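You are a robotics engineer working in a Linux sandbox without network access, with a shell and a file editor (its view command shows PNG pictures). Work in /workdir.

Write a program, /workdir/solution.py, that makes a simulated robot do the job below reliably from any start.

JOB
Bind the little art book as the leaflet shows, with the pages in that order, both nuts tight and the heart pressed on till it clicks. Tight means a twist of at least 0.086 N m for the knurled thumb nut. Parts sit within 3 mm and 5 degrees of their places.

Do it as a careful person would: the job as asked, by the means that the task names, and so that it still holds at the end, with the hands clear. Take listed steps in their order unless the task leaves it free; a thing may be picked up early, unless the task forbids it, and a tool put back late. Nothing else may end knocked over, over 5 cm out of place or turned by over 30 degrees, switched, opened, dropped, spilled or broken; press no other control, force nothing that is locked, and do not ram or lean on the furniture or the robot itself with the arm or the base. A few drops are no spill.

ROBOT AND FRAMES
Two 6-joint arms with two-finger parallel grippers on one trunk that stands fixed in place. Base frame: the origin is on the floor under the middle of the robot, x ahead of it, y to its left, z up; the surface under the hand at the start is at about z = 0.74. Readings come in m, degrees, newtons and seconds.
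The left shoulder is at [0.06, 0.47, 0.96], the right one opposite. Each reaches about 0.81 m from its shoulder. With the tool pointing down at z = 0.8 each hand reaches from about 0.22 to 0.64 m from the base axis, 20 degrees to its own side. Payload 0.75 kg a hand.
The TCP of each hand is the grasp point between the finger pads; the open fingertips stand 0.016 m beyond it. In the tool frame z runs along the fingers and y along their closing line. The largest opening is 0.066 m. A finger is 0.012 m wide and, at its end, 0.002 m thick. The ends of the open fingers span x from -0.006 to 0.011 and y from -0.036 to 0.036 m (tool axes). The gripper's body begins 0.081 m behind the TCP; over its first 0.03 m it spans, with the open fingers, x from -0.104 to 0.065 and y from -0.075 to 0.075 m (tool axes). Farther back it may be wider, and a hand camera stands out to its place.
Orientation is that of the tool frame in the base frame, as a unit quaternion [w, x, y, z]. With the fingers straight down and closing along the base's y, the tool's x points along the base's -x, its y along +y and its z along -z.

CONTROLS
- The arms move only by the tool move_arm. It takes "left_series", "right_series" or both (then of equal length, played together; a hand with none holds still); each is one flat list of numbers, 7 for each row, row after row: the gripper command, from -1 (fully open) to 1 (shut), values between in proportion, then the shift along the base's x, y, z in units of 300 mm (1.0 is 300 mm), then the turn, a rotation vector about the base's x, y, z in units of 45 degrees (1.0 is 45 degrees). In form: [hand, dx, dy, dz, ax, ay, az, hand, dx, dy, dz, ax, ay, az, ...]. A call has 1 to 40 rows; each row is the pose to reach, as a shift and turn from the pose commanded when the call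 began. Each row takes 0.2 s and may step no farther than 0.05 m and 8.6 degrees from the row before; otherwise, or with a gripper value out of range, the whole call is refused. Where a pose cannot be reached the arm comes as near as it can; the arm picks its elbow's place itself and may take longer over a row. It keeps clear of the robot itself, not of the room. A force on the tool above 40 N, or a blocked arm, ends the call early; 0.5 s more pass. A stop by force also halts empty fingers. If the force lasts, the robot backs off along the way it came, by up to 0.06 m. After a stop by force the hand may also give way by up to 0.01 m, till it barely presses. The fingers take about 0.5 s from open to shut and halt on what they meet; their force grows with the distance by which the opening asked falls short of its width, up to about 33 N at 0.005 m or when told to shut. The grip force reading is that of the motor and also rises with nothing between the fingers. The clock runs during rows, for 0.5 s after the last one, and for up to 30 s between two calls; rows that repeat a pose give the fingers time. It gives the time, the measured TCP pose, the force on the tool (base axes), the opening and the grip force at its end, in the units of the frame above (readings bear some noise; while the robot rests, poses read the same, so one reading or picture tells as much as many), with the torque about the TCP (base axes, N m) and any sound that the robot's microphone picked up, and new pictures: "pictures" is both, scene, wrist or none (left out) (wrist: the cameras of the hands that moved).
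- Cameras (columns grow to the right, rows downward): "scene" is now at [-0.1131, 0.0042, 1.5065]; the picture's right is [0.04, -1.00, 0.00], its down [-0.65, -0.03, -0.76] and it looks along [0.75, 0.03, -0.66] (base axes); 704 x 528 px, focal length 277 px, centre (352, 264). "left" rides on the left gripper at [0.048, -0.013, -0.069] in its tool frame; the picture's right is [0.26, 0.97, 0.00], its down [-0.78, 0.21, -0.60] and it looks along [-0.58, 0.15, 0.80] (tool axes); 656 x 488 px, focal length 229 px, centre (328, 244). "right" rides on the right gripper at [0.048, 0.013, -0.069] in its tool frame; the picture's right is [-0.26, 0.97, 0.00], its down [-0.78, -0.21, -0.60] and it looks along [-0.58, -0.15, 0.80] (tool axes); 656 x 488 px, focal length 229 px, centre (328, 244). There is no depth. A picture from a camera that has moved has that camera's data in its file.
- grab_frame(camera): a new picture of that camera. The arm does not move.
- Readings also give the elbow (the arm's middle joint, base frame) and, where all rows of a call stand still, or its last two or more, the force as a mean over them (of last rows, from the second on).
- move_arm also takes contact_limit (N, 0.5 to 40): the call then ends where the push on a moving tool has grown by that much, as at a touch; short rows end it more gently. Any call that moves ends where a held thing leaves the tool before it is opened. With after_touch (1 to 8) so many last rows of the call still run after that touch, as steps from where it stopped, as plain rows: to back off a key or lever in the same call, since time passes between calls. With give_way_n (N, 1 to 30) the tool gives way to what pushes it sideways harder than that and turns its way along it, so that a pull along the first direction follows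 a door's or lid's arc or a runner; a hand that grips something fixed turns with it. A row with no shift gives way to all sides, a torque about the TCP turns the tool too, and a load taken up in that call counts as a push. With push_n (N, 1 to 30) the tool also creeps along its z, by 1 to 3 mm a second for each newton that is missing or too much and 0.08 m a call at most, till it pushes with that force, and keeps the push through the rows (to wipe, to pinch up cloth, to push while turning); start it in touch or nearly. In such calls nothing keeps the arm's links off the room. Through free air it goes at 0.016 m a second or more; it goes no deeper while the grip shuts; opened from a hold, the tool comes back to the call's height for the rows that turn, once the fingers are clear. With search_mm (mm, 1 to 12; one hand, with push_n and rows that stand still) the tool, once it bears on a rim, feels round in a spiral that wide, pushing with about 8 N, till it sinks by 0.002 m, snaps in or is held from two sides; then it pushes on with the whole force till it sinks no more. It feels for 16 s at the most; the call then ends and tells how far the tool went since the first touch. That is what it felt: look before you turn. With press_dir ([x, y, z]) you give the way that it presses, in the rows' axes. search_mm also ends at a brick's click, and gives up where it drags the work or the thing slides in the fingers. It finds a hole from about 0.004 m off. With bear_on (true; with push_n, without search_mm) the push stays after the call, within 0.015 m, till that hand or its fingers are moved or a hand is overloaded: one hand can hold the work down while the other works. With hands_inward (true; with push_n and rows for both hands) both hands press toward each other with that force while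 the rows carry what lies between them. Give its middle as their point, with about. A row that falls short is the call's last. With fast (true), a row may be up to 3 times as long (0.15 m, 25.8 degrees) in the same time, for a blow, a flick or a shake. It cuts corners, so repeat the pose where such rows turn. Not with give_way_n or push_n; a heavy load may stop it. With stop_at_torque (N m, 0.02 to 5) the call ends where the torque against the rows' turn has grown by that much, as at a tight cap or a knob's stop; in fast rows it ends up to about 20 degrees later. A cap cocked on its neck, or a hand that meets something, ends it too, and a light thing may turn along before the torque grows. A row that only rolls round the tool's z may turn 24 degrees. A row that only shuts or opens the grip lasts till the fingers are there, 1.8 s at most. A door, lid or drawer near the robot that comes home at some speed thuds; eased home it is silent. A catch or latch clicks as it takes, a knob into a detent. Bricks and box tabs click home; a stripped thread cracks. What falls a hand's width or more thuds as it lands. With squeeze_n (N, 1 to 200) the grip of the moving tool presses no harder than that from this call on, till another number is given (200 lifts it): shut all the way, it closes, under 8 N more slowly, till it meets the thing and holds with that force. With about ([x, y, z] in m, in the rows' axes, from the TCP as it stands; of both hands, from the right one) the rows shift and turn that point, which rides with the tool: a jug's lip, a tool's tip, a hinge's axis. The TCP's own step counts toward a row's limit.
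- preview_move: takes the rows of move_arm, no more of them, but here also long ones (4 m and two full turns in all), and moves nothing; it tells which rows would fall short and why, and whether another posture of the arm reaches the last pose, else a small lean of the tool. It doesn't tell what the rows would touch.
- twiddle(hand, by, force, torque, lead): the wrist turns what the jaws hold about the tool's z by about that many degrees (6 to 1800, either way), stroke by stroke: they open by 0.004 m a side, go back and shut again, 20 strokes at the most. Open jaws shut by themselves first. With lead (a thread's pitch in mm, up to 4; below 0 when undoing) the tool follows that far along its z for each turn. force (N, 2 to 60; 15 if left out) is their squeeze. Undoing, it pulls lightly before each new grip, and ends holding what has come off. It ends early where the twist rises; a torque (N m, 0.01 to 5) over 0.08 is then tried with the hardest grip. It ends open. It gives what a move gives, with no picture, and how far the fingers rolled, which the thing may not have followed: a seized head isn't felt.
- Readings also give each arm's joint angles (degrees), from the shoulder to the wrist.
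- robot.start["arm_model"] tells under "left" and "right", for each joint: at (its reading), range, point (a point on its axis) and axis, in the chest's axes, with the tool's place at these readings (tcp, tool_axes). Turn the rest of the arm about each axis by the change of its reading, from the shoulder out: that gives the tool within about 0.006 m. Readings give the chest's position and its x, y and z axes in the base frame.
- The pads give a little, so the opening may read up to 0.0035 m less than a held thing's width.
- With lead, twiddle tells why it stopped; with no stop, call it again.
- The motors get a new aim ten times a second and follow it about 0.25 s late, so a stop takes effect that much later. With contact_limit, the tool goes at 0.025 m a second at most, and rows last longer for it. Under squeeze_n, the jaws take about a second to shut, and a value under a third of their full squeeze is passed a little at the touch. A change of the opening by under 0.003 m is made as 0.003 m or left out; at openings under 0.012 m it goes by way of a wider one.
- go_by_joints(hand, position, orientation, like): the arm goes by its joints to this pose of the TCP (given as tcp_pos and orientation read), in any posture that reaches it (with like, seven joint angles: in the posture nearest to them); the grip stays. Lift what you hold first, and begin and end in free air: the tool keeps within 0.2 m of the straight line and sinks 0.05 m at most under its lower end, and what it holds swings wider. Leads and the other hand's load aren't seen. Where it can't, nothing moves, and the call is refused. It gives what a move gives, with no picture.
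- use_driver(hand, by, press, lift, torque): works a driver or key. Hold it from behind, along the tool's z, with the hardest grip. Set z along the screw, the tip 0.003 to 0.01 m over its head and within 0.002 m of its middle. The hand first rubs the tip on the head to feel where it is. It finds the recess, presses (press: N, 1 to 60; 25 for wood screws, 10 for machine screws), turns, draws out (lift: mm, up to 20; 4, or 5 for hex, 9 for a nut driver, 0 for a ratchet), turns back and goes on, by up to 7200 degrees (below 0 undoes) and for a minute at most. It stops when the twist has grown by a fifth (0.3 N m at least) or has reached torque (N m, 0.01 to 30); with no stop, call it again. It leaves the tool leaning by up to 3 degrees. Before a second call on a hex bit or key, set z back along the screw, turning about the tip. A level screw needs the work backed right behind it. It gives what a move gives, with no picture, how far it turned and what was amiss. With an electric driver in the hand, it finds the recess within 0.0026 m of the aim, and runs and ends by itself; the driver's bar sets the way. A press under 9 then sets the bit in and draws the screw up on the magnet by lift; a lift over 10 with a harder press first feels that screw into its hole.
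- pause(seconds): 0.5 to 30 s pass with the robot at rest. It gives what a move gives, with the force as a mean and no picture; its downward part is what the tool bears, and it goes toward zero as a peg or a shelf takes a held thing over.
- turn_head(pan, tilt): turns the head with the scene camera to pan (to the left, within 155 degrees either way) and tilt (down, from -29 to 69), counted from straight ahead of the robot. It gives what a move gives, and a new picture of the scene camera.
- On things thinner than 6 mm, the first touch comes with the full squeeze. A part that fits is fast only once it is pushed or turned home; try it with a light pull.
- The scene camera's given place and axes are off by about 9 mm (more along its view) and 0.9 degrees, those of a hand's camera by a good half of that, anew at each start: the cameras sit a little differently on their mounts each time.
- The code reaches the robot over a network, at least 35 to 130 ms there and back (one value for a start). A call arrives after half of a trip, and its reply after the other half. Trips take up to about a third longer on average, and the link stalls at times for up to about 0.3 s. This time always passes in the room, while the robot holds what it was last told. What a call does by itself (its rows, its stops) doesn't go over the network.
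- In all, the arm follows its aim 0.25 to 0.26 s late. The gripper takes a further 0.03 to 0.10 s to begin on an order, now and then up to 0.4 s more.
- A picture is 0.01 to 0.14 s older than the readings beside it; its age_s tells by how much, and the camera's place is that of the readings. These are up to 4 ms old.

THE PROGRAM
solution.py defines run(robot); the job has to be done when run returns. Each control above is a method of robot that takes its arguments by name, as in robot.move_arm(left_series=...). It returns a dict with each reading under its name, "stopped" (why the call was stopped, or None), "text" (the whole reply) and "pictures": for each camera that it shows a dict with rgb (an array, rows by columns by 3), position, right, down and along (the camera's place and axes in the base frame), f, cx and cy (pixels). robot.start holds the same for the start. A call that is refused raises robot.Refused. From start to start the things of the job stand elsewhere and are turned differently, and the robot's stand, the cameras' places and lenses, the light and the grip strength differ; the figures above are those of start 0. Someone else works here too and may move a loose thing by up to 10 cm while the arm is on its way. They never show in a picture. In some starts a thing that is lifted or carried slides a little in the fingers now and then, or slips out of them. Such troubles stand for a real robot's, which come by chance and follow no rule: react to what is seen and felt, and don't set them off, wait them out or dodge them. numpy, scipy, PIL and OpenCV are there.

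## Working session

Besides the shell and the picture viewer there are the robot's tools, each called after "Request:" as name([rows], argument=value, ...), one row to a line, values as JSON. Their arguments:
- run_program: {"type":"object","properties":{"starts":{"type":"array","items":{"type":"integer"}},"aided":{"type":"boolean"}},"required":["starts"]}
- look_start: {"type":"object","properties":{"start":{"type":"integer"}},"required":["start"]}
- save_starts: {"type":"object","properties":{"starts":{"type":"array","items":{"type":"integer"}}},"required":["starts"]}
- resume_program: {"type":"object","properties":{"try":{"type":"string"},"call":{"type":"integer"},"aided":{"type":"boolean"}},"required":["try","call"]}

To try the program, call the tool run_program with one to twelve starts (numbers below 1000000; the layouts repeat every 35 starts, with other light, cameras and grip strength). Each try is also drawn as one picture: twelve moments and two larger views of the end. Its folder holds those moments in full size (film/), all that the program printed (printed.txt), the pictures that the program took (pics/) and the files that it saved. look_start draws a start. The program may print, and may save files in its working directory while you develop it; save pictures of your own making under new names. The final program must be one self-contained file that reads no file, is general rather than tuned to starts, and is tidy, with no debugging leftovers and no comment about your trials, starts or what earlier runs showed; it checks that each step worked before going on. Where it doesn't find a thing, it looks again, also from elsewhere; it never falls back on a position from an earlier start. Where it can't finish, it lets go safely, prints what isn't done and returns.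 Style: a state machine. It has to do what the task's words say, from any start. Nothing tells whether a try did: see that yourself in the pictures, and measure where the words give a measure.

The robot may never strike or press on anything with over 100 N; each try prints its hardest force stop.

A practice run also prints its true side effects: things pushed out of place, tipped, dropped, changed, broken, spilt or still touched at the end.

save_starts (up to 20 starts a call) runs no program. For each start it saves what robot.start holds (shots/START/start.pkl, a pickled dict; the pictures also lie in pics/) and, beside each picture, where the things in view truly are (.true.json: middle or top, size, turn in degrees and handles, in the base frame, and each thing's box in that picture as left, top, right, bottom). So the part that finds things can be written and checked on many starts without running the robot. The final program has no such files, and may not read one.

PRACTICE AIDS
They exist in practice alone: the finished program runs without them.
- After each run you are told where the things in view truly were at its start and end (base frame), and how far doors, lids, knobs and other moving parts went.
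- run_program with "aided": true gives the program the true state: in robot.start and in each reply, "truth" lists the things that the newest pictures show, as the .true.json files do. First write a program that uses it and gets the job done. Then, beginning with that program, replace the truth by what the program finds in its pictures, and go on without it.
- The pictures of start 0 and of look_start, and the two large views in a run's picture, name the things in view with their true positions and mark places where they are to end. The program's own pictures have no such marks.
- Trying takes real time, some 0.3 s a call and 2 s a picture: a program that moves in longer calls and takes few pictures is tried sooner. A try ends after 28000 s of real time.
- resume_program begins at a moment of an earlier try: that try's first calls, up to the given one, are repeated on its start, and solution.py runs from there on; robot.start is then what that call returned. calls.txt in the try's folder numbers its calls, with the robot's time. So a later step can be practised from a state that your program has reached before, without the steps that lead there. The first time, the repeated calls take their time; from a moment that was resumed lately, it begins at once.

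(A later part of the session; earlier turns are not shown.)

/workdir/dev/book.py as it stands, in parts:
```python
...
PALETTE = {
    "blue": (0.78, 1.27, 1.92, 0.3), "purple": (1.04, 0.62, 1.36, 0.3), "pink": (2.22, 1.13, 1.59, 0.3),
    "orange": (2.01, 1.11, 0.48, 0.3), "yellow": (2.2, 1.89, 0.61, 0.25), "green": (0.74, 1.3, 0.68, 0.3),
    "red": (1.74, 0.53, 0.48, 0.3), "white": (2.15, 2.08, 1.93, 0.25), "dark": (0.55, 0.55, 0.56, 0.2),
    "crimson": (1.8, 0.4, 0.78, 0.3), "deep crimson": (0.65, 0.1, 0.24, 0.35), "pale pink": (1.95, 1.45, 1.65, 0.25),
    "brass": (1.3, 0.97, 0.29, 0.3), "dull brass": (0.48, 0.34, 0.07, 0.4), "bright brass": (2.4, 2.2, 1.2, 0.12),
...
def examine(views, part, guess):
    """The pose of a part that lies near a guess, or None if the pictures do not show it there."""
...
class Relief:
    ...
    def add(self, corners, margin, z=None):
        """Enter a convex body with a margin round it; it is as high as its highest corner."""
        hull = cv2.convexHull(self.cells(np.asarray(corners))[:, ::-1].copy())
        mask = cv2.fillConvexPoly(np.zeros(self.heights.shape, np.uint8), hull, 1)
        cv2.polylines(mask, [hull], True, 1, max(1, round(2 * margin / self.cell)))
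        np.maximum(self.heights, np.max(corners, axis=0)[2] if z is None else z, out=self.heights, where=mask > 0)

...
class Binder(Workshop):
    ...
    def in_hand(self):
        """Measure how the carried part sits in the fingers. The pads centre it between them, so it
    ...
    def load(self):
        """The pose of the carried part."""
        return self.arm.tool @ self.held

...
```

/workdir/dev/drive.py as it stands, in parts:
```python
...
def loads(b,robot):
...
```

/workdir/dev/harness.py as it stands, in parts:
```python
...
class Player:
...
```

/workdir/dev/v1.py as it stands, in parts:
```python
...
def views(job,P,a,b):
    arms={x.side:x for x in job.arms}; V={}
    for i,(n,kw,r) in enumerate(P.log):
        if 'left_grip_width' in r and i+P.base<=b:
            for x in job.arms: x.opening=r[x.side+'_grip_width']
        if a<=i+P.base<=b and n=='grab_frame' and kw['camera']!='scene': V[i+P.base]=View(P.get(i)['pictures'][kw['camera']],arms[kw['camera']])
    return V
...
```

```bash
cd /workdir; cat src/d_room.py src/e_work.py
```

```text
# ---------------------------------------------------------------------------------------------
# Room to move
# ---------------------------------------------------------------------------------------------

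STAND_FRONT, STAND_TOP = 0.168, 0.83
BODY = np.array([[x, y, z] for z in (-75, -110, -160, -220) for x in np.linspace(-110, 70, 16)
                 for y in np.linspace(-80, 80, 15) if z == -75 or abs(y) == 80 or x in (-110, 70)]) * MM


@functools.lru_cache
def hand_points(opening, fineness=8):
    lines = [np.linspace(a, b, fineness) for piece in FINGER_PIECES for a, b in itertools.combinations(piece, 2)]
    finger = np.concatenate(lines) * MM + [0, opening / 2, 0]
    return np.concatenate([finger, finger * [1, -1, 1], BODY])


def keeps_off_stand(arm, tool, opening):
    """The robot will not bring a hand, as it reckons it, close to its own stand."""
    if tool[0, 3] > 0.4:
        return True
    x, _, z = apply(arm.chain(arm.joints_for(tool))[-1], hand_points(opening)).T
    return not np.any((x < STAND_FRONT + 15 * MM) & (z < STAND_TOP + 15 * MM))


class Relief:
    """The heights of what is on the table, as a grid."""

    cell, low = 1.5 * MM, np.array([0.0, -0.7])

    def __init__(self, other=None):
        self.heights = np.full((700, 1100), TABLE_TOP, np.float32) if other is None else other.heights.copy()

    def cells(self, points):
        return np.clip(np.round((points[..., :2] - self.low) / self.cell), 0, [699, 1099]).astype(np.int32)

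    def add(self, corners, margin, z=None):
        """Enter a convex body with a margin round it; it is as high as its highest corner."""
        hull = cv2.convexHull(self.cells(np.asarray(corners))[:, ::-1].copy())
        mask = cv2.fillConvexPoly(np.zeros(self.heights.shape, np.uint8), hull, 1)
        cv2.polylines(mask, [hull], True, 1, max(1, round(2 * margin / self.cell)))
        np.maximum(self.heights, np.max(corners, axis=0)[2] if z is None else z, out=self.heights, where=mask > 0)

    def clearance(self, points):
        rows, columns = self.cells(points).T
        return (points[:, 2] - self.heights[rows, columns]).min()
# ---------------------------------------------------------------------------------------------
# The table, and getting about there
# ---------------------------------------------------------------------------------------------

WORK_AREA = MAT.size - np.array([38, 26]) * MM
# Hand poses for the first pictures: yaw, lean and the camera's height over the table.
SURVEY_LOOKS = ((90, -25, 0.15), (60, -10, 0.2), (0, -15, 0.16), (-50, 15, 0.2), (-90, 20, 0.17), (0, 15, 0.19),
                (100, 0, 0.17))


class Workshop:
    """What the robot knows of the table, and how it moves and looks about there."""

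    def __init__(self, robot):
        self.robot, self.head = robot, Head()
        self.arms = [Arm(robot, side) for side in ("left", "right")]
        self.pages = [Part(colour + " page", PAGE, (colour,)) for colour in PAGE_ORDER]
        self.spacers = [Part("spacer", SPACER, ("white",)) for _ in self.pages]
        self.front = Part("front cover", FRONT_COVER, ("dark",))
        self.back = Part("back cover", BACK_COVER, ("dark",))
        self.nuts = [Part("nut", NUT, ("brass", "umber", "yellow", "white")) for _ in POSTS]
        self.heart = Part("heart", HEART, ("crimson", "pink"))
        self.parts = [*self.pages, *self.spacers, self.back, self.front, *self.nuts, self.heart]
        self.seats = {self.back: np.eye(4)}
        self.arm = self.carried = self.held = self.site = None
        self.furniture = Relief()
        self.furniture.add([[0, -1, 0], [STAND_FRONT, -1, 0], [STAND_FRONT, 1, 0], [0, 1, 0]], 0, STAND_TOP)

    # The book: its parts have their seats in the back cover's frame

    @property
    def loose(self):
        return [part for part in self.parts if part not in self.seats]

    @property
    def top(self):
        """The uppermost board of the book."""
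        return [part for part in self.seats if part.shape not in (NUT, HEART)][-1]

    @property
    def stack_top(self):
        """The frame between the posts on top of the boards that are bound so far."""
        return self.back.pose @ shift(z=self.seats[self.top][2, 3])

    @property
    def tips(self):
        """The frame between the tips of the posts."""
        return self.back.pose @ shift(z=POST_HEIGHT)

    def place_book(self, pose):
        """Note that the book stands under that frame between its posts."""
        self.site = level(*pose[:2, 3], MAT_TOP + BACK_COVER.thickness, yaw_of(pose))
        for part, seat in self.seats.items():
            part.pose = self.site @ seat

    def bind(self, part, seat):
        """Note that a part has become one with the book; seat is its pose on top of the stack."""
        self.seats[part] = shift(z=self.seats[self.top][2, 3]) @ seat
        part.pose, part.lost, part.on_posts = self.back.pose @ self.seats[part], False, part.shape in BOARDS

    def settle(self, part, pose):
        """Note where a part has been seen. The tilt of a small one hardly shows, but on bare mat it has none."""
        part.pose, part.lost = pose, False
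        if part in self.seats and part is not self.back:
            self.place_book(levelled(pose) @ inverse(self.seats[part]))
        elif part.shape in (NUT, HEART) and self.on_bare_mat(part):
            half = shift(z=part.shape.thickness / 2)
            part.pose = levelled(pose @ inverse(half)) @ half

    def on_bare_mat(self, part):
        points = apply(levelled(part.pose), part.underside())
        inside = (abs(apply(inverse(self.mat), points.mean(0))[:2]) < MAT.size / 2 - 4 * MM).all()
        return inside and abs(points[0, 2] - MAT_TOP) < 3 * MM and self.furniture.clearance(points) > -3 * MM

    # Room

    def relief(self, without=()):
        relief = Relief(self.furniture)
        for part in self.parts:
            if part.pose is not None and part is not self.carried and part not in without:
                for corners in part.corners(), *(ORNAMENTS if part.shape is PAGE else ()):
                    relief.add(apply(part.pose, corners), 1.5 * MM)
                for tip in apply(self.tips, POSTS) if part is self.back else ():
                    relief.add([tip], 7 * MM)
        return relief

    def in_the_way(self, part, pose, site):
        """Whether a part at that pose would be under the book or too near it for the fingers."""
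        local = apply(inverse(site) @ pose, part.underside()) - BACK_COVER.middle
        return part is not self.back and bool((abs(local[:, :2]) < BACK_COVER.size / 2 + 16 * MM).all(1).any())

    def room(self, arm, tool, relief):
        """The gap under the hand and its load at a pose; negative also where the arm cannot go."""
        opening = max(arm.opening, FULL_OPENING * (1 - arm.grip) / 2)
        if arm.spare(tool) < -4 * MM or not keeps_off_stand(arm, tool, opening):
            return -1.0
        points = hand_points(opening)
        if self.carried:
            points = np.concatenate([points, apply(self.held, self.carried.underside())])
        return relief.clearance(apply(tool, points))

    def take(self, arm):
        """Make an arm the working one; the other gets out of its way."""
        if self.arm not in (None, arm):
            self.park()
        self.arm = arm
        if not arm.aim_known:
            arm.take_aim()
        return arm

    def travel(self, goal, margin=18 * MM):
        """Go up, across and down to a pose, no higher than the way needs."""
        arm, relief, here = self.arm, self.relief(), self.arm.tool
        first, last = (min(margin, self.room(arm, pose, relief) - 3 * MM) for pose in (here, goal))
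        if last < -10 * MM:
            raise Setback("there is no room for the hand")
        for rise, inward in sorted(itertools.product(np.arange(0, 0.3, 0.01), (0, 0.05, 0.1)), key=sum):
            height = min(here[2, 3], goal[2, 3]) + rise
            up, over = (arm.drawn_in(shift(-inward, 0, max(0, height - pose[2, 3])) @ pose) for pose in (here, goal))
            legs = (up, over, margin, 30), (here, up, first, 8), (over, goal, last, 8)
            if all(self.room(arm, pose, relief) > least
                   for start, end, least, count in legs for pose in arm.line(start, end, np.linspace(0, 1, count))):
                break
        else:
            raise Setback("there is no free way for the hand")
        route = [end for start, end in ((here, up), (up, over), (over, goal)) if abs(gap(start, end)).max() > 1e-4]
        arm.glide(*route, speed=0.15 if self.carried else 0.22)

    def park(self):
        self.travel(shift(0.3, 0.5 * self.arm.sign, 1.03) @ pointing(0))
        self.arm = None

    def best_arm(self, point):
        """The arm that stands upright over a point with most reach to spare."""
        return max(self.arms, key=lambda arm: arm.spare(shift(*point) @ pointing(0)) + 0.03 * (arm is self.arm))

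    # Pictures

    def snap(self):
        return View(self.arm.photograph(), self.arm)

    def vantage(self, target, yaw, lean, height, relief):
        """A pose that has the target in the clear part of the picture, drawn in till it is free and
        in reach. Returns how far it had to be drawn in, and the pose."""
        arm, tool = self.arm, pointing(yaw, lean)
        sight = tool[:3, :3] @ [-0.25, 0, 1]
        tool[:3, 3] = target + sight / sight[2] * height - tool[:3, :3] @ arm.mount[:3, 3]
        start = shift(max(0, 0.27 - tool[0, 3])) @ tool
        way = np.array([0.32, 0.3 * arm.sign, tool[2, 3] + 0.08]) - start[:3, 3]
        for share in np.linspace(0, 1, 30):
            pose = shift(*share * way) @ start
            if arm.spare(pose) > 3 * MM and self.room(arm, pose, relief) > 20 * MM:
                return distance(pose, tool), pose
        return np.inf, None

    def look_at(self, target, yaw, lean, height, leeway=25 * MM):
        """A list with one picture of the target, or an empty one if there is no pose for it. Where
        the hand cannot stand as asked, within some leeway, it looks outward from its shoulder."""
        relief, bearing = self.relief(), np.arctan2(*(target - self.arm.shoulder)[1::-1])
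        options = []
        for stance in (yaw, lean), (bearing, 0.0), (bearing, 15 * DEG), (bearing, 30 * DEG):
            options.append(self.vantage(target, *stance, height, relief))
            if options[-1][0] < leeway:
                break
        _, pose = min(options, key=lambda option: option[0])
        if pose is None:
            return []
        self.travel(pose)
        return [self.snap()]

    def close_views(self, target, tool):
        """Two pictures of a point, taken with the open hand turned about as in that pose."""
        yaw, lean = np.arctan2(-tool[0, 1], tool[1, 1]), np.clip(-np.arcsin(tool[2, 0]), -45 * DEG, 10 * DEG)
        self.arm.set_opening(FULL_OPENING)
        return [view for side, height in ((1, 0.15), (-1, 0.135))
                for view in self.look_at(target + side * 25 * MM * tool[:3, 1], yaw, lean, height)]

    def look_round(self, centre, inner, outer):
        """Pictures of that part of the table that lies between two distances from a point."""
        offsets = [offset for offset in [np.zeros(3), *lattice(range(-490, 500, 140), range(-770, 780, 140), [0])]
                   if inner <= np.linalg.norm(offset) < outer]
        targets = [np.r_[(centre + offset)[:2], MAT_TOP if offset.any() else min(centre[2], MAT_TOP + 60 * MM)]
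                   for offset in offsets]
        targets = [target for target in targets if (abs(apply(inverse(self.mat), target)[:2]) < WORK_AREA / 2 + 0.1).all()]
        views = []
        for arm in sorted(self.arms, key=lambda arm: arm is not self.arm):
            own = [target for target in targets if (target[1] > 0) == (arm.sign > 0)]
            for target, yaw in zip(own, itertools.cycle((70, 0, 35))):
                self.take(arm).set_opening(FULL_OPENING)
                views += self.look_at(target, arm.sign * yaw * DEG, -10 * DEG, 0.19, leeway=0.05)
        return views

    # Finding things

    def known(self, part):
        """The other parts whose places are known and do not depend on this one's."""
        return [other for other in self.parts if not (other is part or other.lost or other is self.carried)
                and not (part in self.seats and other in self.seats)]

    def occupied(self, part, pose):
        """Whether at that pose the part would run through, or lie under, another one."""
        points = apply(pose, part.underside() * [1, 1, 0.3])
        for other in self.known(part):
            local = apply(inverse(other.pose), points) - other.shape.middle
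            if np.mean((abs(local[:, :2]) < other.shape.size / 2).all(1) & (local[:, 2] < 1 * MM)) > 0.15:
                return True
        return False

    def search(self, parts, views, low, high, z=MAT_TOP + 10 * MM, piled=False):
        """Look for lost parts with their tops at about a height, in pictures of a patch of the table:
        on its free parts, or also piled on things of another colour."""
        plan = Plan(views, low, high, z, 2 * MM)
        rows, columns = np.moveaxis(self.furniture.cells(plan.grid), -1, 0)
        for kind in dict.fromkeys((part.shape, part.colours) for part in parts):
            wanted = [part for part in parts if (part.shape, part.colours) == kind]
            taken = (self.furniture.heights[rows, columns] > 0.77) | (plan.grid[..., 0] < 0.19)
            for other in self.known(wanted[0]):
                if not piled or other.colours == wanted[0].colours:
                    taken |= plan.within(other.shape, other.pose, 1 * MM)
            for measure in (presence, likeness) if kind[1] in GREYS else (likeness,):
                for score, guess in plan.spot(wanted[0], len(wanted) + 6, taken, measure) if wanted else ():
                    pose = examine(views, wanted[0], guess) if wanted and score > 0.2 else None
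                    if pose is not None and not self.occupied(wanted[0], pose):
                        self.settle(wanted.pop(0), pose)

    def review(self, first, views, centre, radius):
        """Check all that should lie near a point, and search there for what is lost; one part goes first."""
        parts = sorted([self.top, *self.loose], key=lambda part: part is not first)
        for part in parts:
            if not part.lost and np.linalg.norm((part.middle - centre)[:2]) < radius:
                pose = examine(views, part, part.pose)
                part.lost = pose is None
                if pose is not None:
                    self.settle(part, pose)
        patch = np.maximum(centre[:2] - radius - 0.08, (0.15, -0.6)), np.minimum(centre[:2] + radius + 0.08, (0.9, 0.8))
        stack = 0.0 if self.back.pose is None else self.seats[self.top][2, 3]
        for rise, piled in (0, False), (0, True), (stack, True), (stack + 10 * MM, True):
            lost = [part for part in parts if part.lost]
            if lost:
                self.search(lost, views, *patch, MAT_TOP + 8 * MM + rise, piled)

    def survey(self):
        """Find the pages, calibrate both arms on them, and find everything else."""
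        for arm in self.arms:
            self.take(arm)
        self.park()
        scene = View(self.robot.turn_head(pan=8, tilt=50)["pictures"]["scene"], self.head)
        self.head.grey = mat_grey([scene])
        plan = Plan([scene], (0.2, -0.45), (0.8, 0.75), RAIL_TOP + PAGE.thickness, 3 * MM)
        for page in self.pages:
            self.settle(page, plan.spot(page, 1, ~plan.known, likeness)[0][1])
        low, high = np.min([page.middle for page in self.pages], 0), np.max([page.middle for page in self.pages], 0)
        views = self.first_pictures(low, high)
        calibrate([scene] + views, self.pages, (60, 60, 40, 30, 20, 12, 6))
        for page in self.pages:
            page.pose = right_way_round(views, page, page.pose)
        self.enter_leaflet(scene)
        patch = low[:2] - (0.12, 0.3), high[:2] + (0.17, 0.15)
        self.search(self.spacers, views, *patch)
        boards = [part for part in self.pages + self.spacers if not part.lost]
        for part in boards:
            part.pose = level(*part.pose[:2, 3], RAIL_TOP + part.shape.thickness, yaw_of(part.pose))
        miss = calibrate([scene] + views, boards, (4, 3, 2, 2))
        log("calibrated", len(views), len(miss), np.median(abs(miss)))  #DEV
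        self.enter_mat(boards, views)
        self.search([self.back], views + [scene], *patch, MAT_TOP + BACK_COVER.thickness)
        self.search([self.front, *self.nuts, self.heart], views + [scene], *patch)

    def first_pictures(self, low, high):
        """Pictures of the pages and their surroundings from many sides, taken from a safe height."""
        bare, self.furniture = self.furniture, Relief(self.furniture)
        for x, z in (0, 0.81), (high[0] + 0.07, 1.05):
            self.furniture.add([[x, -1, 0], [1, -1, 0], [1, 1, 0], [x, 1, 0]], 0, z)
        views = []
        try:
            for arm in self.arms:
                nearest = sorted(self.pages, key=lambda page: np.linalg.norm(page.middle - arm.shoulder))
                targets = [page.middle for page in nearest[:4 if arm.sign > 0 else 3]]
                looks = list(zip(SURVEY_LOOKS + SURVEY_LOOKS[::-1], itertools.cycle(targets)))
                y = low[1] + (0.175 if arm.sign > 0 else -0.1)
                looks += [((yaw, -15, 0.17), np.array([x, y, low[2]]))
                          for yaw, x in ((90, low[0]), (30, low[0] + 0.05), (90, high[0] - 0.03), (20, high[0] - 0.03))]
                self.take(arm)
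                own = [view for (yaw, lean, height), target in looks
                       for view in self.look_at(target, arm.sign * yaw * DEG, lean * DEG, height, leeway=0.3)]
                arm.grey = mat_grey(own)
                views += own
        finally:
            self.furniture = bare
        return views

    def enter_leaflet(self, scene):
        """The leaflet is the white thing that leans back behind the mat."""
        far, middle = max(page.middle[0] for page in self.pages), np.mean([page.middle[1] for page in self.pages])
        plan = Plan([scene], (far + 0.06, middle - 0.6), (far + 0.4, middle + 0.4), TABLE_TOP + 2 * MM, 3 * MM)
        darkest, brightest = plan.colours.min(-1), plan.colours.max(-1)
        white = cv2.morphologyEx(((darkest > 1.35) & (brightest < 1.3 * darkest)).astype(np.uint8),
                                 cv2.MORPH_CLOSE, np.ones((5, 5)))
        count, labels, stats, _ = cv2.connectedComponentsWithStats(white)
        for label in range(1, count):
            if stats[label, cv2.CC_STAT_AREA] > 1000:
                for step in range(8):
                    self.furniture.add(plan.grid[labels == label] + [0.02 * step, 0, 0], 6 * MM, 0.78 + 0.036 * step)

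    def enter_mat(self, boards, views):
        """The mat reaches a little farther than the boards on it, and these lie across pairs of rails."""
        yaw = np.angle(np.mean([np.exp(2j * (yaw_of(part.pose) + np.pi / 2)) for part in boards])) / 2 - np.pi / 2
        corners = apply(turn("z", -yaw), np.concatenate([apply(part.pose, part.corners()) for part in boards]))
        guess = turn("z", yaw) @ shift(*(corners.min(0) + corners.max(0))[:2] / 2, MAT_TOP)
        mat = Part("mat", MAT, ("mat",))
        self.mat, _, _ = fit(views, mat, guess, np.array([10 * MM, 10 * MM, 1e-5, 1e-5, 1e-5, 0.01]), (20, 14, 8, 4, 2))
        self.furniture.add(apply(self.mat, mat.corners()), 1.5 * MM, MAT_TOP)
        xs = np.sort(apply(inverse(self.mat), [part.middle for part in boards])[:, 0])
        self.tracks = [group.mean() for group in np.split(xs, np.flatnonzero(np.diff(xs) > 50 * MM) + 1)]
        for x, side in itertools.product(self.tracks, (-1, 1)):
            ends = [[x + side * 24 * MM, end * WORK_AREA[1] / 2, RAIL_TOP - MAT_TOP] for end in (-1, 1)]
            self.furniture.add(apply(self.mat, ends), 4.5 * MM)
```

```bash
cd /workdir; cat src/f_plan.py
```

```text
# ---------------------------------------------------------------------------------------------
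# Planning
# ---------------------------------------------------------------------------------------------

RAKE_GAP = 6 * MM


@dataclass(eq=False)
class Hold:
    """A way to take a part: the tool's pose in the part's frame, the width between the pads, the
    opening before they close, and how far the fingertips overlap what they take. Only some holds
    are fit for the assembly itself. One without a width is a rake: the fingers stand behind the part."""
    tool: np.ndarray
    width: float
    opening: float
    depth: float
    cost: float
    assembles: bool = False


def pads_at(point, below, yaw, lean):
    """The tool with its pads round a point, reaching so far below it (mm, degrees)."""
    tool, lean = pointing(yaw * DEG, lean * DEG), lean * DEG
    beyond = (below * MM - PAD_WIDTH / 2 * abs(np.sin(lean))) / np.cos(lean)
    return shift(*np.multiply(point, MM) - tool[:3, :3] @ (FINGERTIP - [0, 0, beyond])) @ tool


def heart_grasp(yaw):
    """The point between the pads (mm) and their distance, where one of them is on a lobe of the
    heart, or on both, and the other on what lies opposite."""
    outline, (along, closing) = HEART.outlines[0], turn("z", yaw * DEG)[:2, :2].T
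    bulge = outline @ closing * np.sign(closing[1] + 0.01)
    offset = np.mean(outline[bulge > bulge.max() - 0.2 * MM] @ along)
    span = outline[abs(outline @ along - offset) < PAD_WIDTH / 2] @ closing
    return np.r_[offset * along + (span.min() + span.max()) / 2 * closing, 0] / MM, np.ptp(span)


@functools.lru_cache
def holds(shape):
    """All the holds for lifting a shape. A slight lean away from the camera gives it the best view."""
    half, width, around = shape.thickness / 2 / MM, shape.size[1], range(0, 360, 15)
    depths = [(2 * half - short, extra) for short, extra in ((2.5, 0), (4.5, 1), (6, 2.5))]
    if shape is BACK_COVER:
        return [Hold(pads_at((x, 0, 36), 12, yaw, lean), 4.5 * MM, 30 * MM, 4 * MM, abs(lean + 5) / 20, True)
                for x in (-36, 36) for yaw in around for lean in range(-45, 46, 15)]
    if shape is NUT:
        upright = [Hold(shift(z=FINGERTIP[2] - 8.5 * MM) @ pointing(yaw * DEG), 22 * MM, 34 * MM, 8.5 * MM, 0, True)
                   for yaw in around]
        return upright + [Hold(pads_at((0, 0, 0), depth, yaw, lean), 22 * MM, 34 * MM, depth * MM, abs(lean) / 20 + extra)
                          for yaw in around for lean in range(-60, 61, 10) for depth, extra in depths]
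    if shape is HEART:
        return [Hold(pads_at(centre, depth, yaw, lean), width, width + 12 * MM, depth * MM,
                     abs(lean) / 20 + extra + (abs(yaw) != 90), abs(yaw) == 90 and abs(lean) <= 15 and not extra)
                for yaw in range(-135, 181, 45) for centre, width in [heart_grasp(yaw)]
                for lean in range(-65, 66, 5) for depth, extra in depths]
    return [Hold(pads_at((0, shape.middle[1] / MM, -half), half + reach, yaw, lean), width, min(width + 10 * MM, FULL_OPENING),
                 shape.thickness + reach * MM, abs(lean - best) / 20 + extra, lean <= 10)
            for yaw in (0, 180) for lean in range(-45, 46, 5) for reach, best, extra in ((2, -20, 0), (0.7, 0, 3))]


@functools.lru_cache
def drags(shape, way):
    """The holds for dragging a board in one direction of its y axis. Spread fingers keep it straight.
    Shut ones at the middle of its edge, or a pinch on its stud, can lean any way and so reach farther."""
    edge, result = shape.middle[1] - way * shape.size[1] / 2, []
    slanted = [(yaw, lean) for yaw in range(0, 360, 15) for lean in range(25, 51, 5)]
    rakes = [(yaw, lean, FULL_OPENING) for yaw in (90, -90) for lean in range(-45, 46, 5)]
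    for (yaw, lean, opening), reach in itertools.product(rakes + [(*slant, 0.0) for slant in slanted], (1.5, 0)):
        tool = pads_at((0, 0, -shape.thickness / MM), reach, yaw, lean)
        points = apply(tool, hand_points(opening, 60))
        x, y, _ = max(points[points[:, 2] < 0], key=lambda point: way * point[1])
        result.append(Hold(shift(0 if opening else -x, edge - y - way * RAKE_GAP) @ tool, 0.0, opening,
                           shape.thickness + reach * MM, abs(lean) / 30 + 2 * (not opening) + 2 * (not reach)))
    for yaw, lean in slanted if shape is FRONT_COVER else ():
        tool = shift(*STUD[:2], -1 * MM) @ pointing(yaw * DEG, lean * DEG) @ shift(*-FINGERTIP - [PAD_WIDTH / 2, 0, 0])
        result.append(Hold(tool, 4 * MM, 18 * MM, STUD[2] + 1 * MM, lean / 30 + 0.5))
    return result


class Way(Enum):
    """How a move ends: in the book, set down somewhere, or dragged there."""
    BIND = auto()
    SET_DOWN = auto()
    DRAG = auto()


@dataclass
class Move:
    part: Part
    arm: Arm
    hold: Hold
    target: np.ndarray
    way: Way
    cost: float


def strain(arm, hold, pose, relief, fine=False):
    """What it costs an arm to hold a part so at that pose; infinite where it has no reach or no room.
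    A nearly stretched arm is too coarse for fine work."""
    tool = pose @ hold.tool
    spare = arm.spare(tool) - 24 * MM * fine
    if spare < 6 * MM or arm.spare(shift(z=45 * MM) @ tool) < 0:
        return np.inf
    if relief.clearance(apply(tool, hand_points(hold.opening))) < -1 * MM or not keeps_off_stand(arm, tool, hold.opening):
        return np.inf
    return max(0.0, 1 - spare / (50 * MM)) ** 2


class Planner:
    """Finds the arm, the hold and, if need be, the stop by which a part gets to one of its places."""

    def __init__(self, shop, part, without=()):
        self.shop, self.part, self.relief = shop, part, shop.relief(without=[part, *without])
        self.grips = [(arm, hold) for arm in shop.arms for hold in holds(part.shape)]
        self.starts = self.usable(self.grips, part.pose, shop.relief() if part.shape is BACK_COVER else self.relief)

    def usable(self, grips, pose, relief, fine=False):
        """The grips that work at a pose with their costs, the best first."""
        rated = [(hold.cost + strain(arm, hold, pose, relief, fine), arm, hold) for arm, hold in grips]
        return sorted((entry for entry in rated if entry[0] < np.inf), key=lambda entry: entry[0])

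    def best(self, targets, way=Way.BIND):
        """The best move to one of the targets with one of the grips that work at the start."""
        best = None
        if way is Way.SET_DOWN and self.part.shape in (NUT, HEART):
            targets = [self.askew(target) for target in targets]
        for cost, arm, hold in self.starts:
            if best and best.cost < cost:
                break
            for target in targets if hold.assembles or way is not Way.BIND else ():
                roll = abs(wrap(yaw_of(target) - yaw_of(self.part.pose)))
                total = cost + strain(arm, hold, target, self.relief, way is Way.BIND) + 0.1 * roll
                if total < (best.cost if best else np.inf):
                    best = Move(self.part, arm, hold, target, way, total)
        return best

    def askew(self, stop):
        """A small part keeps the tilt that it has, comes down on its rim and falls flat when let go."""
        pose = stop @ inverse(levelled(self.part.pose)) @ self.part.pose
        return shift(z=self.part.lowest(stop) - self.part.lowest(pose)) @ pose

    def direct(self, places):
        """The move straight into the book. A small part that may lie askew is first laid flat somewhere."""
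        return self.best(places) if self.part.shape not in (NUT, HEART) or self.shop.on_bare_mat(self.part) else None

    def stops(self, near):
        """Free places to lie on the rails or on the mat, those near a pose first."""
        shop, shape = self.shop, self.part.shape
        thin, half = shape in BOARDS, WORK_AREA / 2
        xs, ys = (np.arange(0.035 - end, end - 0.034, step) for end, step in zip(half, (0.01, 0.02)))
        spots = [(x, y, RAIL_TOP - MAT_TOP, 0.0) for x in shop.tracks for y in ys if thin]
        spots += [(x, y, 0.0, 0.3) for x in xs for y in ys]
        spots.sort(key=lambda spot: spot[3] + distance(shop.mat @ shift(*spot[:3]), near))
        margins = [[x, y, 0] for x in (-15 * MM, 15 * MM) for y in (-15 * MM, 15 * MM)]
        footprint = np.concatenate([self.part.underside() + margin for margin in margins])
        own = 0 if thin else (yaw_of(self.part.pose) - yaw_of(shop.mat)) / DEG
        for x, y, z, _ in spots:
            for yaw in range(0, 360, 360 if shape is NUT else 180 if z else 90 if thin else 45):
                pose = shop.mat @ level(x, y, z + shape.thickness, (own + yaw) * DEG) @ shift(*-shape.middle)
                if self.relief.clearance(apply(pose, footprint)) > -0.5 * MM and not shop.in_the_way(self.part, pose, shop.site):
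                    yield pose

    def final_relief(self):
        relief = Relief(self.relief)
        relief.add(apply(self.shop.site @ shift(z=POST_HEIGHT), self.shop.back.corners()), 25 * MM)
        return relief

    def handy(self, pose, fine):
        """Whether the part could still be taken at a pose once the book has grown."""
        return any(strain(arm, hold, pose, self.final_relief) < np.inf for arm, hold in self.grips if hold.assembles >= fine)

    def awkward(self):
        """Whether the part had better be moved before the book is built."""
        part, shop = self.part, self.shop
        return shop.in_the_way(part, part.pose, shop.site) or not (shop.on_bare_mat(part) and self.handy(part.pose, False))

    def aside(self, spots):
        """The move that gets the part out of the book's way, and away from some other spots."""
        stops = (stop for stop in self.stops(self.part.pose)
                 if all(distance(stop, spot) > 0.09 for spot in spots) and self.handy(stop, True))
        moves = filter(None, (self.best([stop], Way.SET_DOWN) for stop in stops)) if self.starts else ()
        return min(itertools.islice(moves, 20), key=lambda move: move.cost, default=None)

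    def ends(self, places):
        """The grips that work at one of a part's places."""
        return list(dict.fromkeys((arm, hold) for place in places
                                  for _, arm, hold in self.usable(self.grips, place, self.relief, True) if hold.assembles))

    def by_stop(self, places):
        """The first of two moves that get the part to one of its places."""
        ends, moves = self.ends(places), []
        takers = {arm for _, arm, _ in self.starts}, {arm for arm, _ in ends}
        for stop in self.stops(places[0]) if all(takers) else ():
            if not all(any(distance(stop, shift(*arm.shoulder)) < 0.7 for arm in arms) for arms in takers):
                continue
            onward = self.usable(ends, stop, self.relief)
            move = onward and self.best([stop], Way.SET_DOWN)
            if move:
                move.cost += onward[0][0] + 0.02 * len(moves)
                moves.append(move)
                if len(moves) == 12:
                    break
        return min(moves, key=lambda move: move.cost, default=None)

    def by_drag(self, places):
        """Drag a board toward where a hand can grip it, if possible the hand that binds it."""
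        part, ends, moves = self.part, self.ends(places), []
        large = self.shop.relief(without=[part, *self.shop.nuts, self.shop.heart])
        for way in (1, -1) if part.shape in BOARDS else ():
            stops = [shift(*way * length * levelled(part.pose)[:3, 1]) @ part.pose for length in np.arange(10, 180, 10) * MM]
            stops = list(itertools.takewhile(lambda stop: large.clearance(apply(stop, part.underside())) > -3.5 * MM, stops))
            goals = [(cost + 2 * ((arm, hold) not in ends) + k / 15, k + 1) for k, stop in enumerate(stops)
                     for cost, arm, hold in self.usable(ends if self.starts else self.grips, stop, self.relief)]
            if not goals:
                continue
            onward, count = min(goals)
            grips = [(arm, hold) for arm in self.shop.arms for hold in drags(part.shape, way)]
            for cost, arm, hold in self.usable(grips, part.pose, self.relief):
                for k, stop in enumerate(stops[:count if hold.opening else min(count, 5)]):
                    if strain(arm, hold, stop, self.relief) == np.inf:
                        break
                    moves.append(Move(part, arm, hold, stop, Way.DRAG, cost + onward + 2 * np.sqrt(count - k - 1)))
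        return min(moves, key=lambda move: move.cost, default=None)

    def by_clearing(self, places):
        """Move a small part away that stands in the way of this one, or of the stop that it needs."""
        small = [part for part in self.shop.loose if part.shape in (NUT, HEART) and part is not self.part]
        unhindered = Planner(self.shop, self.part, without=small)
        move = unhindered.direct(places) or unhindered.by_stop(places) or unhindered.by_drag(places)
        if not (move and small):
            return None
        spots = [pose @ shift(*self.part.shape.middle) for pose in (self.part.pose, move.target)]
        nearest = min(small, key=lambda part: min(distance(part.pose, spot) for spot in spots))
        return Planner(self.shop, nearest).aside(spots)


def choose_site(shop):
    """Where to build the book: on bare mat, with its spine to the rear like the pages', where the
    parts get most easily and a hand can stand upright over both posts."""
    small, half = [*shop.nuts, shop.heart], WORK_AREA / 2
    bare = shop.relief(without=[shop.back, *small])
    planners = [Planner(shop, part, [shop.back, *small]) for part in (*shop.pages, *shop.spacers, shop.front)]
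    footprint = np.concatenate([shop.back.underside() + [x, 0, 1.5 * MM] for x in (-8 * MM, 8 * MM)])
    sites = [shop.mat @ shift(x, y, BACK_COVER.thickness) @ shift(*-BACK_COVER.middle)
             for x in np.arange(-half[0], half[0], 0.012) for y in np.arange(0.035 - half[1], half[1] - 0.035, 0.015)]

    def cost(site):
        if bare.clearance(apply(site, footprint)) < 0:
            return np.inf
        spare = max(min(arm.spare(shift(*tip) @ pointing(0)) for tip in apply(site @ shift(z=POST_HEIGHT), POSTS))
                    for arm in shop.arms)
        if spare < 33 * MM:
            return np.inf
        moves = [planner.best([site @ shift(z=7 * MM) @ turn("z", yaw)
                               for yaw in np.arange(planner.part.shape.symmetry) * np.pi]) for planner in planners]
        return (sum(min(move.cost, 3) if move else 3 for move in moves) + 4 * max(0, 1 - spare / (100 * MM))
                + sum(2 * shop.in_the_way(part, part.pose, site) for part in small) + 2 * (site is not shop.back.pose))

    if abs(wrap(yaw_of(shop.back.pose) - yaw_of(shop.mat))) < 25 * DEG and all(Planner(shop, part).starts for part in small):
        sites.append(shop.back.pose)
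    return min(sites, key=cost)
```

```bash
cd /workdir; cat dev/v1.py; echo ------; cat dev/x2.py; echo ------; cat dev/harness.py; echo ------; cat dev/drive.py; echo -----; cat dev/m1.py; ls runs | tail -50; df -h /workdir | tail -1
```

```text
from m1 import *
from drive import checkpoint
import book; book.log=lambda *a: print(*[np.round(x, 2) if isinstance(x, (np.ndarray, float, np.floating)) else x for x in a])
def at(run,call,state=None):
    """job at a checkpoint with a Player that goes on from there"""
    import glob; run=glob.glob(f'/workdir/runs/{run}*')[0].split('/')[-1]
    P=Player(f'/workdir/runs/{run}'); cks=pickle.load(open(f'/workdir/runs/{run}/ck.pkl','rb')); base=cks[-1][0]-len(P.log)+1
    base=int(open(f'/workdir/runs/{run}/base').read()) if os.path.exists(f'/workdir/runs/{run}/base') else 0
    P.i=call-base; P.base=base; job,st=checkpoint(run,call,P,state); return job,st,P
def views(job,P,a,b):
    arms={x.side:x for x in job.arms}; V={}
    for i,(n,kw,r) in enumerate(P.log):
        if 'left_grip_width' in r and i+P.base<=b:
            for x in job.arms: x.opening=r[x.side+'_grip_width']
        if a<=i+P.base<=b and n=='grab_frame' and kw['camera']!='scene': V[i+P.base]=View(P.get(i)['pictures'][kw['camera']],arms[kw['camera']])
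    return V
def truth(P,i,*names): return [t for t in P.log[i-P.base][2].get('truth',[]) if any(n in t['name'] for n in names)]
import os
------
import glob,re,sys,numpy as np,collections
H=collections.defaultdict(list); X=collections.defaultdict(list)
for d in sorted(glob.glob('/workdir/runs/04[0-9]_start*')):
    part=None; st=None
    for l in open(d+'/notes.txt'):
        s=l.strip()
        if s.startswith('PLAN'): part=' '.join(s.split()[1:3]) if s.split()[2] in('page','cover') else s.split()[1]
        if s.startswith('@'): st=s.split()[2]
        if s.startswith('in hand'): H[part].append((float(s.split()[3]),d[-11:]))
        if s.startswith('examine') and st in('LOOK','LOCATE'):
            m=re.match(r'examine (\D+) (\d+) (\d+) ([\d.]+)',s); X[m[1]+' '+st].append((float(m[4]),d[-11:]))
for T in H,X:
    for k,v in T.items():
        v.sort(); seen={}
        for a,b in v: seen.setdefault(b,a)
        print(k,len(v),np.percentile([a for a,b in v],[10,50]),[(a,b[:3]+'/'+b.split('start')[-1]) for b,a in list(seen.items())[:5]])
    print()
------
"""dev only: records what the robot replies, and plays it back offline."""
import pickle, numpy as np, cv2, os, sys, time, traceback
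def strip(r):
    r=dict(r)
    if r.get('pictures'): r['pictures']={k:{a:b for a,b in p.items() if a!='rgb'} for k,p in r['pictures'].items()}
    return r
class Recorder:
    def __init__(s,robot):
        s._r=robot; s.start=robot.start; s.Refused=robot.Refused; s.log=[('start',{},strip(robot.start))]
    def __getattr__(s,name):
        f=getattr(s._r,name)
        def call(**kw):
            try: r=f(**kw)
            except s.Refused as e:
                s.log.append((name,kw,{'refused':str(e)})); raise
            s.log.append((name,kw,strip(r))); return r
        return call
    def save(s): pickle.dump(s.log,open('rec.pkl','wb'))
class End(BaseException): pass
class Player:
    class Refused(Exception): pass
    def __init__(s,d,upto=None,then=None):
        s.d=d; s.log=pickle.load(open(d+'/rec.pkl','rb')); s.i=0; s.index(); s.start=s.get(0); s.upto=upto or len(s.log)-1; s.then=then
        if then: s.Refused=then.Refused
    def index(s):
        import glob
        s.files={}
        for cam in('left','right','scene'):
            fs=sorted(glob.glob(f'{s.d}/pics/*_{cam}.png'),key=lambda f:int(os.path.basename(f).split('_')[0]))
            ids=[i for i,(n,kw,r) in enumerate(s.log) if cam in (r.get('pictures') or {})]
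            if len(fs)!=len(ids): print('picture count differs',cam,len(fs),len(ids))
            s.files.update({(i,cam):f for i,f in zip(ids,fs)})
    def get(s,i):
        r=dict(s.log[i][2])
        if r.get('pictures'): r['pictures']={k:dict(p,rgb=cv2.imread(s.files[i,k])[...,::-1].copy()) for k,p in r['pictures'].items()}
        return r
    def __getattr__(s,name):
        def call(**kw):
            s.i+=1
            if s.i>s.upto:
                if s.then: return getattr(s.then,name)(**kw)
                raise End()
            if s.log[s.i][0]!=name: print('replay differs at',s.i,name,s.log[s.i][0]); raise End()
            if 'refused' in s.log[s.i][2]: raise s.Refused(s.log[s.i][2]['refused'])
            return s.get(s.i)
        return call
------
"""dev only: runs the state machine with checkpoints, so that resume_program can go on from one."""
import sys; sys.path.insert(0,'/workdir/dev')
import book, pickle, traceback, os, io, time
from book import *
from harness import Recorder, Player
SH={k:getattr(book,k) for k in('PAGE','SPACER','FRONT_COVER','BACK_COVER','NUT','HEART')}
class Pk(pickle.Pickler):
    def persistent_id(s,o):
        if isinstance(o,(Recorder,Player)): return 'robot'
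        if isinstance(o,Shape): return [k for k,v in SH.items() if v is o][0]
        if isinstance(o,Relief): return ('relief',__import__('zlib').compress(o.heights.tobytes(),1))
        if isinstance(o,State): return ('state',o.name)
def loads(b,robot):
    class U(pickle.Unpickler):
        def persistent_load(s,k):
            if k=='robot': return robot
            if k[0]=='state': return State[k[1]]
            if k[0]=='relief':
                r=Relief(); r.heights=np.frombuffer(__import__('zlib').decompress(k[1]),np.float32).reshape(r.heights.shape).copy(); return r
            return SH[k]
    return U(io.BytesIO(b)).load()
def dumps(o):
    f=io.BytesIO(); Pk(f).dump(o); return f.getvalue()
def checkpoint(run,call,robot=None,state=None):
    return loads([b for n,s,b in pickle.load(open(f'/workdir/runs/{run}/ck.pkl','rb')) if n==call and state in(None,s)][-1],robot)
def drive(robot,resume=None,stop=lambda job,state:False,after=None,before=None):
    robot=Recorder(robot); base=0; cks=[]; t0=time.time()
    if resume:
        base=resume[1]; job,state=checkpoint(*resume[:2],robot,*resume[2:])
        for k,v in Binder(robot).__dict__.items(): job.__dict__.setdefault(k,v)
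    else: job,state=Binder(robot),State.SURVEY
    try:
        if before: state=before(job,state) or state
        while state is not State.DONE and not stop(job,state):
            state=job.step(state)
            n=base+len(robot.log)-1; cks.append((n,state.name,dumps((job,state)))); log('@',n,state.name,int(time.time()-t0))
        if after: after(job)
    except Exception:
        log(traceback.format_exc()); print(traceback.format_exc()[-300:])
    finally:
        open('base','w').write(str(base)); robot.save(); pickle.dump(cks,open('ck.pkl','wb'))
-----
import sys; sys.path.insert(0,'/workdir/dev')
from book import *
from harness import Player
import pickle
np.set_printoptions(linewidth=200,suppress=True,precision=2)
def load(d):
    P=Player(d); c=pickle.load(open(d+'/cal.pkl','rb')); arms={k:Arm(P,k) for k in('left','right')}; head=Head()
    for b,f,g in zip((head,*arms.values()),c['flaws'],c['grey']): b.flaws=f; b.grey=g
    V={i:View(P.get(i)['pictures'][kw['camera']],arms[kw['camera']]) for i,(n,kw,r) in enumerate(P.log) if n=='grab_frame'}
    return P,arms,V,c['n']
def crop(v,X,R,size=260,lines=()):
    cam=inverse(v.camera); u=v.pixels(apply(cam,X)); r=229*R/apply(cam,X)[2]; k=size/2/r
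    M=np.array([[k,0,size/2-k*u[0]],[0,k,size/2-k*u[1]]]); im=cv2.warpAffine(v.rgb,M,(size,size),flags=cv2.INTER_CUBIC)
    for L in lines:
        p=(v.pixels(apply(cam,L))-u)*k+size/2
        for q in p: cv2.circle(im,tuple(np.round(q).astype(int)),1,(0,255,255),-1)
    return im
def sheet(ims,cols,f='/tmp/m.png'):
    ims=list(ims); ims+=[ims[0]*0]*(-len(ims)%cols); cv2.imwrite(f,np.vstack([np.hstack(ims[i:i+cols]) for i in range(0,len(ims),cols)])[...,::-1])
if __name__=='__main__':
    P,arms,V,n=load('runs/013_start14'); C=[v for i,v in V.items() if i>=n]; print(len(C),[a.flaws.round(3) for a in arms.values()])
    for k,v in enumerate(C): cv2.imwrite(f'/tmp/c{k:02d}.png',v.rgb[...,::-1])
038_start16
038_start19
038_start3
038_start7
038_start9
039_start14
039_start19
039_start7
040_start0
040_start10
040_start11
040_start15
040_start16
040_start17
040_start19
040_start3
040_start7
040_start9
041_start9
042_start9
043_start9
044_start9
045_start10
046_start0
046_start1
046_start12
046_start13
046_start15
046_start18
046_start2
046_start3
046_start4
046_start5
046_start6
046_start8
047_start10
048_start35
048_start38
048_start40
048_start41
048_start42
048_start43
048_start44
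048_start46
048_start47
048_start50
048_start51
048_start54
049_start42
050_start42
/dev/vda        252G  9.0G   73G  12% /
```

```bash
cd /workdir/dev; cat > y1.py <<'E'
from v1 import *
import glob, book
from drive import loads
rows=[]
book.log=lambda *a: rows.append(a)
import sys
cases=[]
for d in sorted(glob.glob('/workdir/runs/04[68]_start*')):
    run=d.split('/')[-1]
    cks=pickle.load(open(d+'/ck.pkl','rb'))
    P=Player(d); P.base=0
    for n,s,b in cks:
        if s not in('THREAD','LOOK'): continue
        job,st=loads(b,P)
        if job.part.name!='yellow page': continue
        cases.append((run,n,s,b,P))
print(len(cases))
pal0=dict(PALETTE)
def trial(name,colours,extra={}):
    PALETTE.clear(); PALETTE.update(pal0); PALETTE.update(extra)
    out={'THREAD':[],'LOOK':[]}
    for run,n,s,b,P in cases:
        job,st=loads(b,P); P.i=n; job.part.colours=colours; rows.clear()
        try:
            if s=='THREAD':
                job.in_hand()
            else:
                V=[v for i,v in views(job,P,n+1,n+12).items()][:2]
                examine(V,job.part,job.part.pose)
        except Setback: pass
        r=[a for a in rows if 'in hand' in a[0] or 'examine' in a[0]]
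        if r: out[s].append(round(float(r[0][2] if s=='THREAD' else r[0][4]),2))
    for k,v in out.items(): print(name,k,np.array(v))
if __name__=='__main__':
    trial('plain',('yellow',))
    trial('brass',('yellow','brass'))
    trial('pale',('yellow',),{'pale yellow':(2.0,2.0,0.9,0.2)})
    trial('pale+olive',('yellow',),{'pale yellow':(2.0,2.0,0.9,0.2),'dull yellow':(1.28,1.08,.33,0.25)})
E
time python3 y1.py
```

```text
78
plain THREAD [0.68 0.58 0.64 0.67 0.57 0.48 0.51 0.62 0.59 0.64 0.66 0.49 0.65 0.54 0.5  0.23 0.11 0.12 0.15 0.15 0.15 0.22 0.16 0.1  0.19 0.14 0.15 0.25 0.19 0.12 0.16 0.11 0.12 0.18 0.14 0.12 0.25 0.17 0.17
 0.47 0.54 0.56 0.51 0.6  0.53 0.53]
plain LOOK [0.89 0.92 0.94 0.94 0.57 0.57 0.7  0.66 0.95 0.84 0.92 0.95 0.69 0.89 0.97 0.91 0.57 0.59 0.51 0.56 0.62 0.46 0.5  0.52 0.77 0.95 0.9  0.89 0.79 0.59 0.75 0.71]
brass THREAD [0.91 0.82 0.94 0.93 0.85 0.92 0.98 0.99 0.94 0.94 0.9  0.95 0.92 0.94 0.9  0.9  0.94 0.86 0.82 0.95 0.9  0.83 0.96 0.95 0.89 0.91 0.92 0.88 0.94 0.91 0.84 0.89 0.94 0.82 0.88 0.89 0.86 0.93 0.94
 0.96 0.91 0.88 0.78 0.86 0.97 0.94]
brass LOOK [0.94 0.9  0.93 0.94 0.89 0.91 0.84 0.9  0.88 0.92 0.92 0.93 0.96 0.93 0.92 0.92 0.92 0.9  0.91 0.9  0.91 0.74 0.87 0.93 0.92 0.9  0.86 0.83 0.77 0.92 0.96 0.96]
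pale THREAD [0.7  0.61 0.71 0.7  0.58 0.52 0.53 0.65 0.59 0.64 0.66 0.53 0.72 0.56 0.56 0.65 0.66 0.66 0.62 0.66 0.62 0.54 0.65 0.6  0.61 0.68 0.66 0.74 0.78 0.6  0.54 0.62 0.65 0.68 0.58 0.6  0.66 0.71 0.7
 0.51 0.6  0.65 0.62 0.61 0.61 0.51]
pale LOOK [0.93 0.92 0.94 0.97 0.59 0.65 0.72 0.7  0.97 0.89 0.95 0.97 0.79 0.95 0.94 0.95 0.96 0.94 0.93 0.97 0.96 0.83 0.88 0.96 0.89 0.91 0.9  0.95 0.84 0.65 0.77 0.8 ]
pale+olive THREAD [0.94 0.85 0.94 0.93 0.82 0.9  0.99 0.84 0.84 0.86 0.91 0.94 0.92 0.88 0.79 0.93 0.88 0.86 0.86 0.93 0.86 0.83 0.94 0.83 0.94 0.86 0.91 0.94 0.88 0.88 0.89 0.91 0.89 0.9  0.9  0.88 0.91 0.94 0.9
 0.78 0.93 0.9  0.82 0.91 0.92 0.95]
pale+olive LOOK [0.96 0.88 0.98 0.95 0.92 0.93 0.93 0.91 0.98 0.9  0.95 0.97 0.95 0.94 0.93 0.92 0.96 0.96 0.97 0.96 0.94 0.79 0.92 0.95 0.98 0.94 0.87 0.95 0.91 0.93 0.96 0.99]
real	0m24.362s
user	0m21.676s
sys	0m1.955s
```

```bash
cd /workdir/dev; cat > y2.py <<'E'
from v1 import *
import glob, book, collections
from drive import loads
rows=[]
book.log=lambda *a: rows.append(a)
R=collections.defaultdict(list)
for d in sorted(glob.glob('/workdir/runs/048_start*')):
    cks=pickle.load(open(d+'/ck.pkl','rb'))
    P=Player(d); P.base=0; seen=set()
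    for n,s,b in cks:
        if s not in('THREAD',): continue
        job,st=loads(b,P)
        if job.part.name in seen: continue
        seen.add(job.part.name); res=[]
        for colours in (job.part.colours if 'yellow' not in job.part.name else ('yellow','brass')),():
            job,st=loads(b,P); P.i=n; job.part.colours=colours; rows.clear()
            try: job.in_hand()
            except Setback: pass
            res.append([a for a in rows if 'in hand' in a[0]][0])
        R[job.part.name].append((res[0][2],res[1][2],*(res[1][3]-res[0][3])[[0,2,4]]))
for k,v in R.items():
    print(k); print(np.array(v).T)
E
time python3 y2.py
```

```text
blue page
[[ 0.95  0.88  0.87  0.95  0.88  0.9   0.9   0.93  0.94  0.9   0.95  0.87]
 [ 0.9   0.84  0.95  0.95  0.88  0.95  0.87  0.93  0.93  0.96  0.86  0.81]
 [ 0.09  0.06  0.19  0.11  0.08  0.08  0.1   0.11  0.09  0.08  0.1   0.09]
 [-0.04 -0.15 -0.18 -0.06 -0.05 -0.06 -0.16 -0.07 -0.05 -0.03 -0.12 -0.05]
 [-0.17 -0.13 -0.33 -0.18 -0.15 -0.15 -0.16 -0.18 -0.16 -0.14 -0.17 -0.14]]
spacer
[[ 0.79  0.94  0.97  0.96  0.63  0.89  0.85  0.95  0.89  0.96  0.79]
 [ 0.79  0.94  0.87  0.84  0.6   0.89  0.7   0.95  0.93  0.91  0.91]
 [-0.   -0.04 -0.1  -0.05 -2.49 -0.08  1.51 -0.06 -0.12 -0.02 -0.  ]
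 [-0.21 -0.17 -0.17 -0.07 -3.28 -0.19 -3.64 -0.09 -0.04 -0.09 -0.08]
 [-0.02  0.13  0.17  0.09 -2.77  0.16 -3.02  0.13  0.17  0.06  0.01]]
purple page
[[ 0.96  0.85  0.78  0.91  0.91  0.95  0.94  0.9   0.9   0.89  0.86]
 [ 0.84  0.59  0.49  0.91  0.52  0.89  0.46  0.82  0.81  0.53  0.56]
 [ 0.01 -0.08  8.43  0.07  5.69  0.06 -5.62 -0.1  -0.01  4.35  4.13]
 [-0.16 -0.26 -2.02 -0.12  2.59 -0.18 -3.96 -0.17 -0.13  1.95  2.26]
 [ 0.06  0.15 -5.4  -0.04  0.14 -0.    9.2   0.18  0.06  0.08 -0.03]]
pink page
[[ 0.95  0.98  0.89  0.95  0.91  0.93  0.89  0.91  0.93  0.94  0.94]
 [ 0.75  0.96  0.94  0.94  0.89  0.94  0.78  0.87  0.93  0.89  0.93]
 [-0.03  0.04  0.1   0.05  0.08  0.05  0.06  0.09  0.05  0.02  0.04]
 [ 0.03  0.2   0.18  0.14  0.11  0.18  0.12  0.12  0.17  0.13  0.11]
 [-0.13 -0.22 -0.26 -0.17 -0.22 -0.23 -0.16 -0.22 -0.18 -0.11 -0.14]]
orange page
[[ 0.91  0.85  0.92  0.74  0.82  0.87  0.86  0.94  0.82  0.94  0.79]
 [ 0.94  0.86  0.78  0.93  0.56  0.94  0.96  0.94  0.5   0.47  0.42]
 [-0.02 -0.05 -0.04  0.13  8.42 -0.02  0.02 -0.05  5.74  4.74 -1.51]
 [-0.2  -0.23 -0.29 -0.22 -1.9  -0.32 -0.28 -0.18 -1.8  -1.32 -5.03]
 [ 0.3   0.33  0.4   0.09 -5.39  0.37  0.26  0.21 -2.85 -2.49  7.01]]
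yellow page
[[ 0.92  0.94  0.9   0.9   0.96  0.91  0.88  0.78  0.86  0.97  0.94]
 [ 0.94  0.94  0.89  0.89  0.95  0.93  0.91  0.84  0.89  0.56  0.93]
 [ 0.01  0.03 -0.07 -0.04  0.02 -0.06  0.01 -0.05 -0.08  2.23  0.03]
 [-0.2  -0.19 -0.2  -0.17 -0.2  -0.27 -0.23 -0.3  -0.22 -3.37 -0.16]
 [ 0.05  0.08  0.06  0.02  0.07  0.19  0.03  0.08  0.08 -3.6   0.01]]
green page
[[ 0.91  0.89  0.93  0.93  0.91  0.96  0.88  0.88  0.94  0.92]
 [ 0.73  0.69  0.7   0.79  0.75  0.86  0.79  0.74  0.84  0.81]
 [ 0.04 -0.03 -0.05 -0.03 -0.02 -0.02  0.03  0.09  0.04  0.16]
 [ 0.02 -0.06 -0.12 -0.19 -0.09 -0.08 -0.13 -0.08 -0.05 -0.1 ]
 [-0.09  0.01  0.08  0.1   0.05  0.05 -0.03 -0.08 -0.06 -0.2 ]]
red page
[[ 0.94  0.88  0.92  0.91  0.93  0.95  0.95  0.95  0.94  0.96]
 [ 0.89  0.79  0.84  0.95  0.94  0.92  0.89  0.87  0.89  0.94]
 [-0.   -0.03 -0.02  0.01 -0.02  0.05 -0.07 -0.03 -0.01  0.02]
 [-0.22 -0.27 -0.3  -0.25 -0.3  -0.22 -0.16 -0.17 -0.2  -0.19]
 [ 0.15  0.17  0.21  0.11  0.23  0.08  0.18  0.14  0.13  0.06]]
front cover
[[ 0.84  0.89  0.95  0.88  0.92  0.91  0.84  0.92  0.94  0.95]
 [ 0.83  0.92  0.89  0.94  0.92  0.92  0.9   0.89  0.92  0.92]
 [-0.01 -0.01  0.02 -0.01 -0.02  0.03  0.    0.    0.02  0.  ]
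 [-0.02 -0.01 -0.01 -0.02 -0.01 -0.04 -0.02 -0.03 -0.01 -0.01]
 [ 0.03  0.05  0.01  0.02  0.06 -0.03  0.02  0.02 -0.02 -0.  ]]
real	0m7.592s
user	0m6.976s
sys	0m0.536s
```

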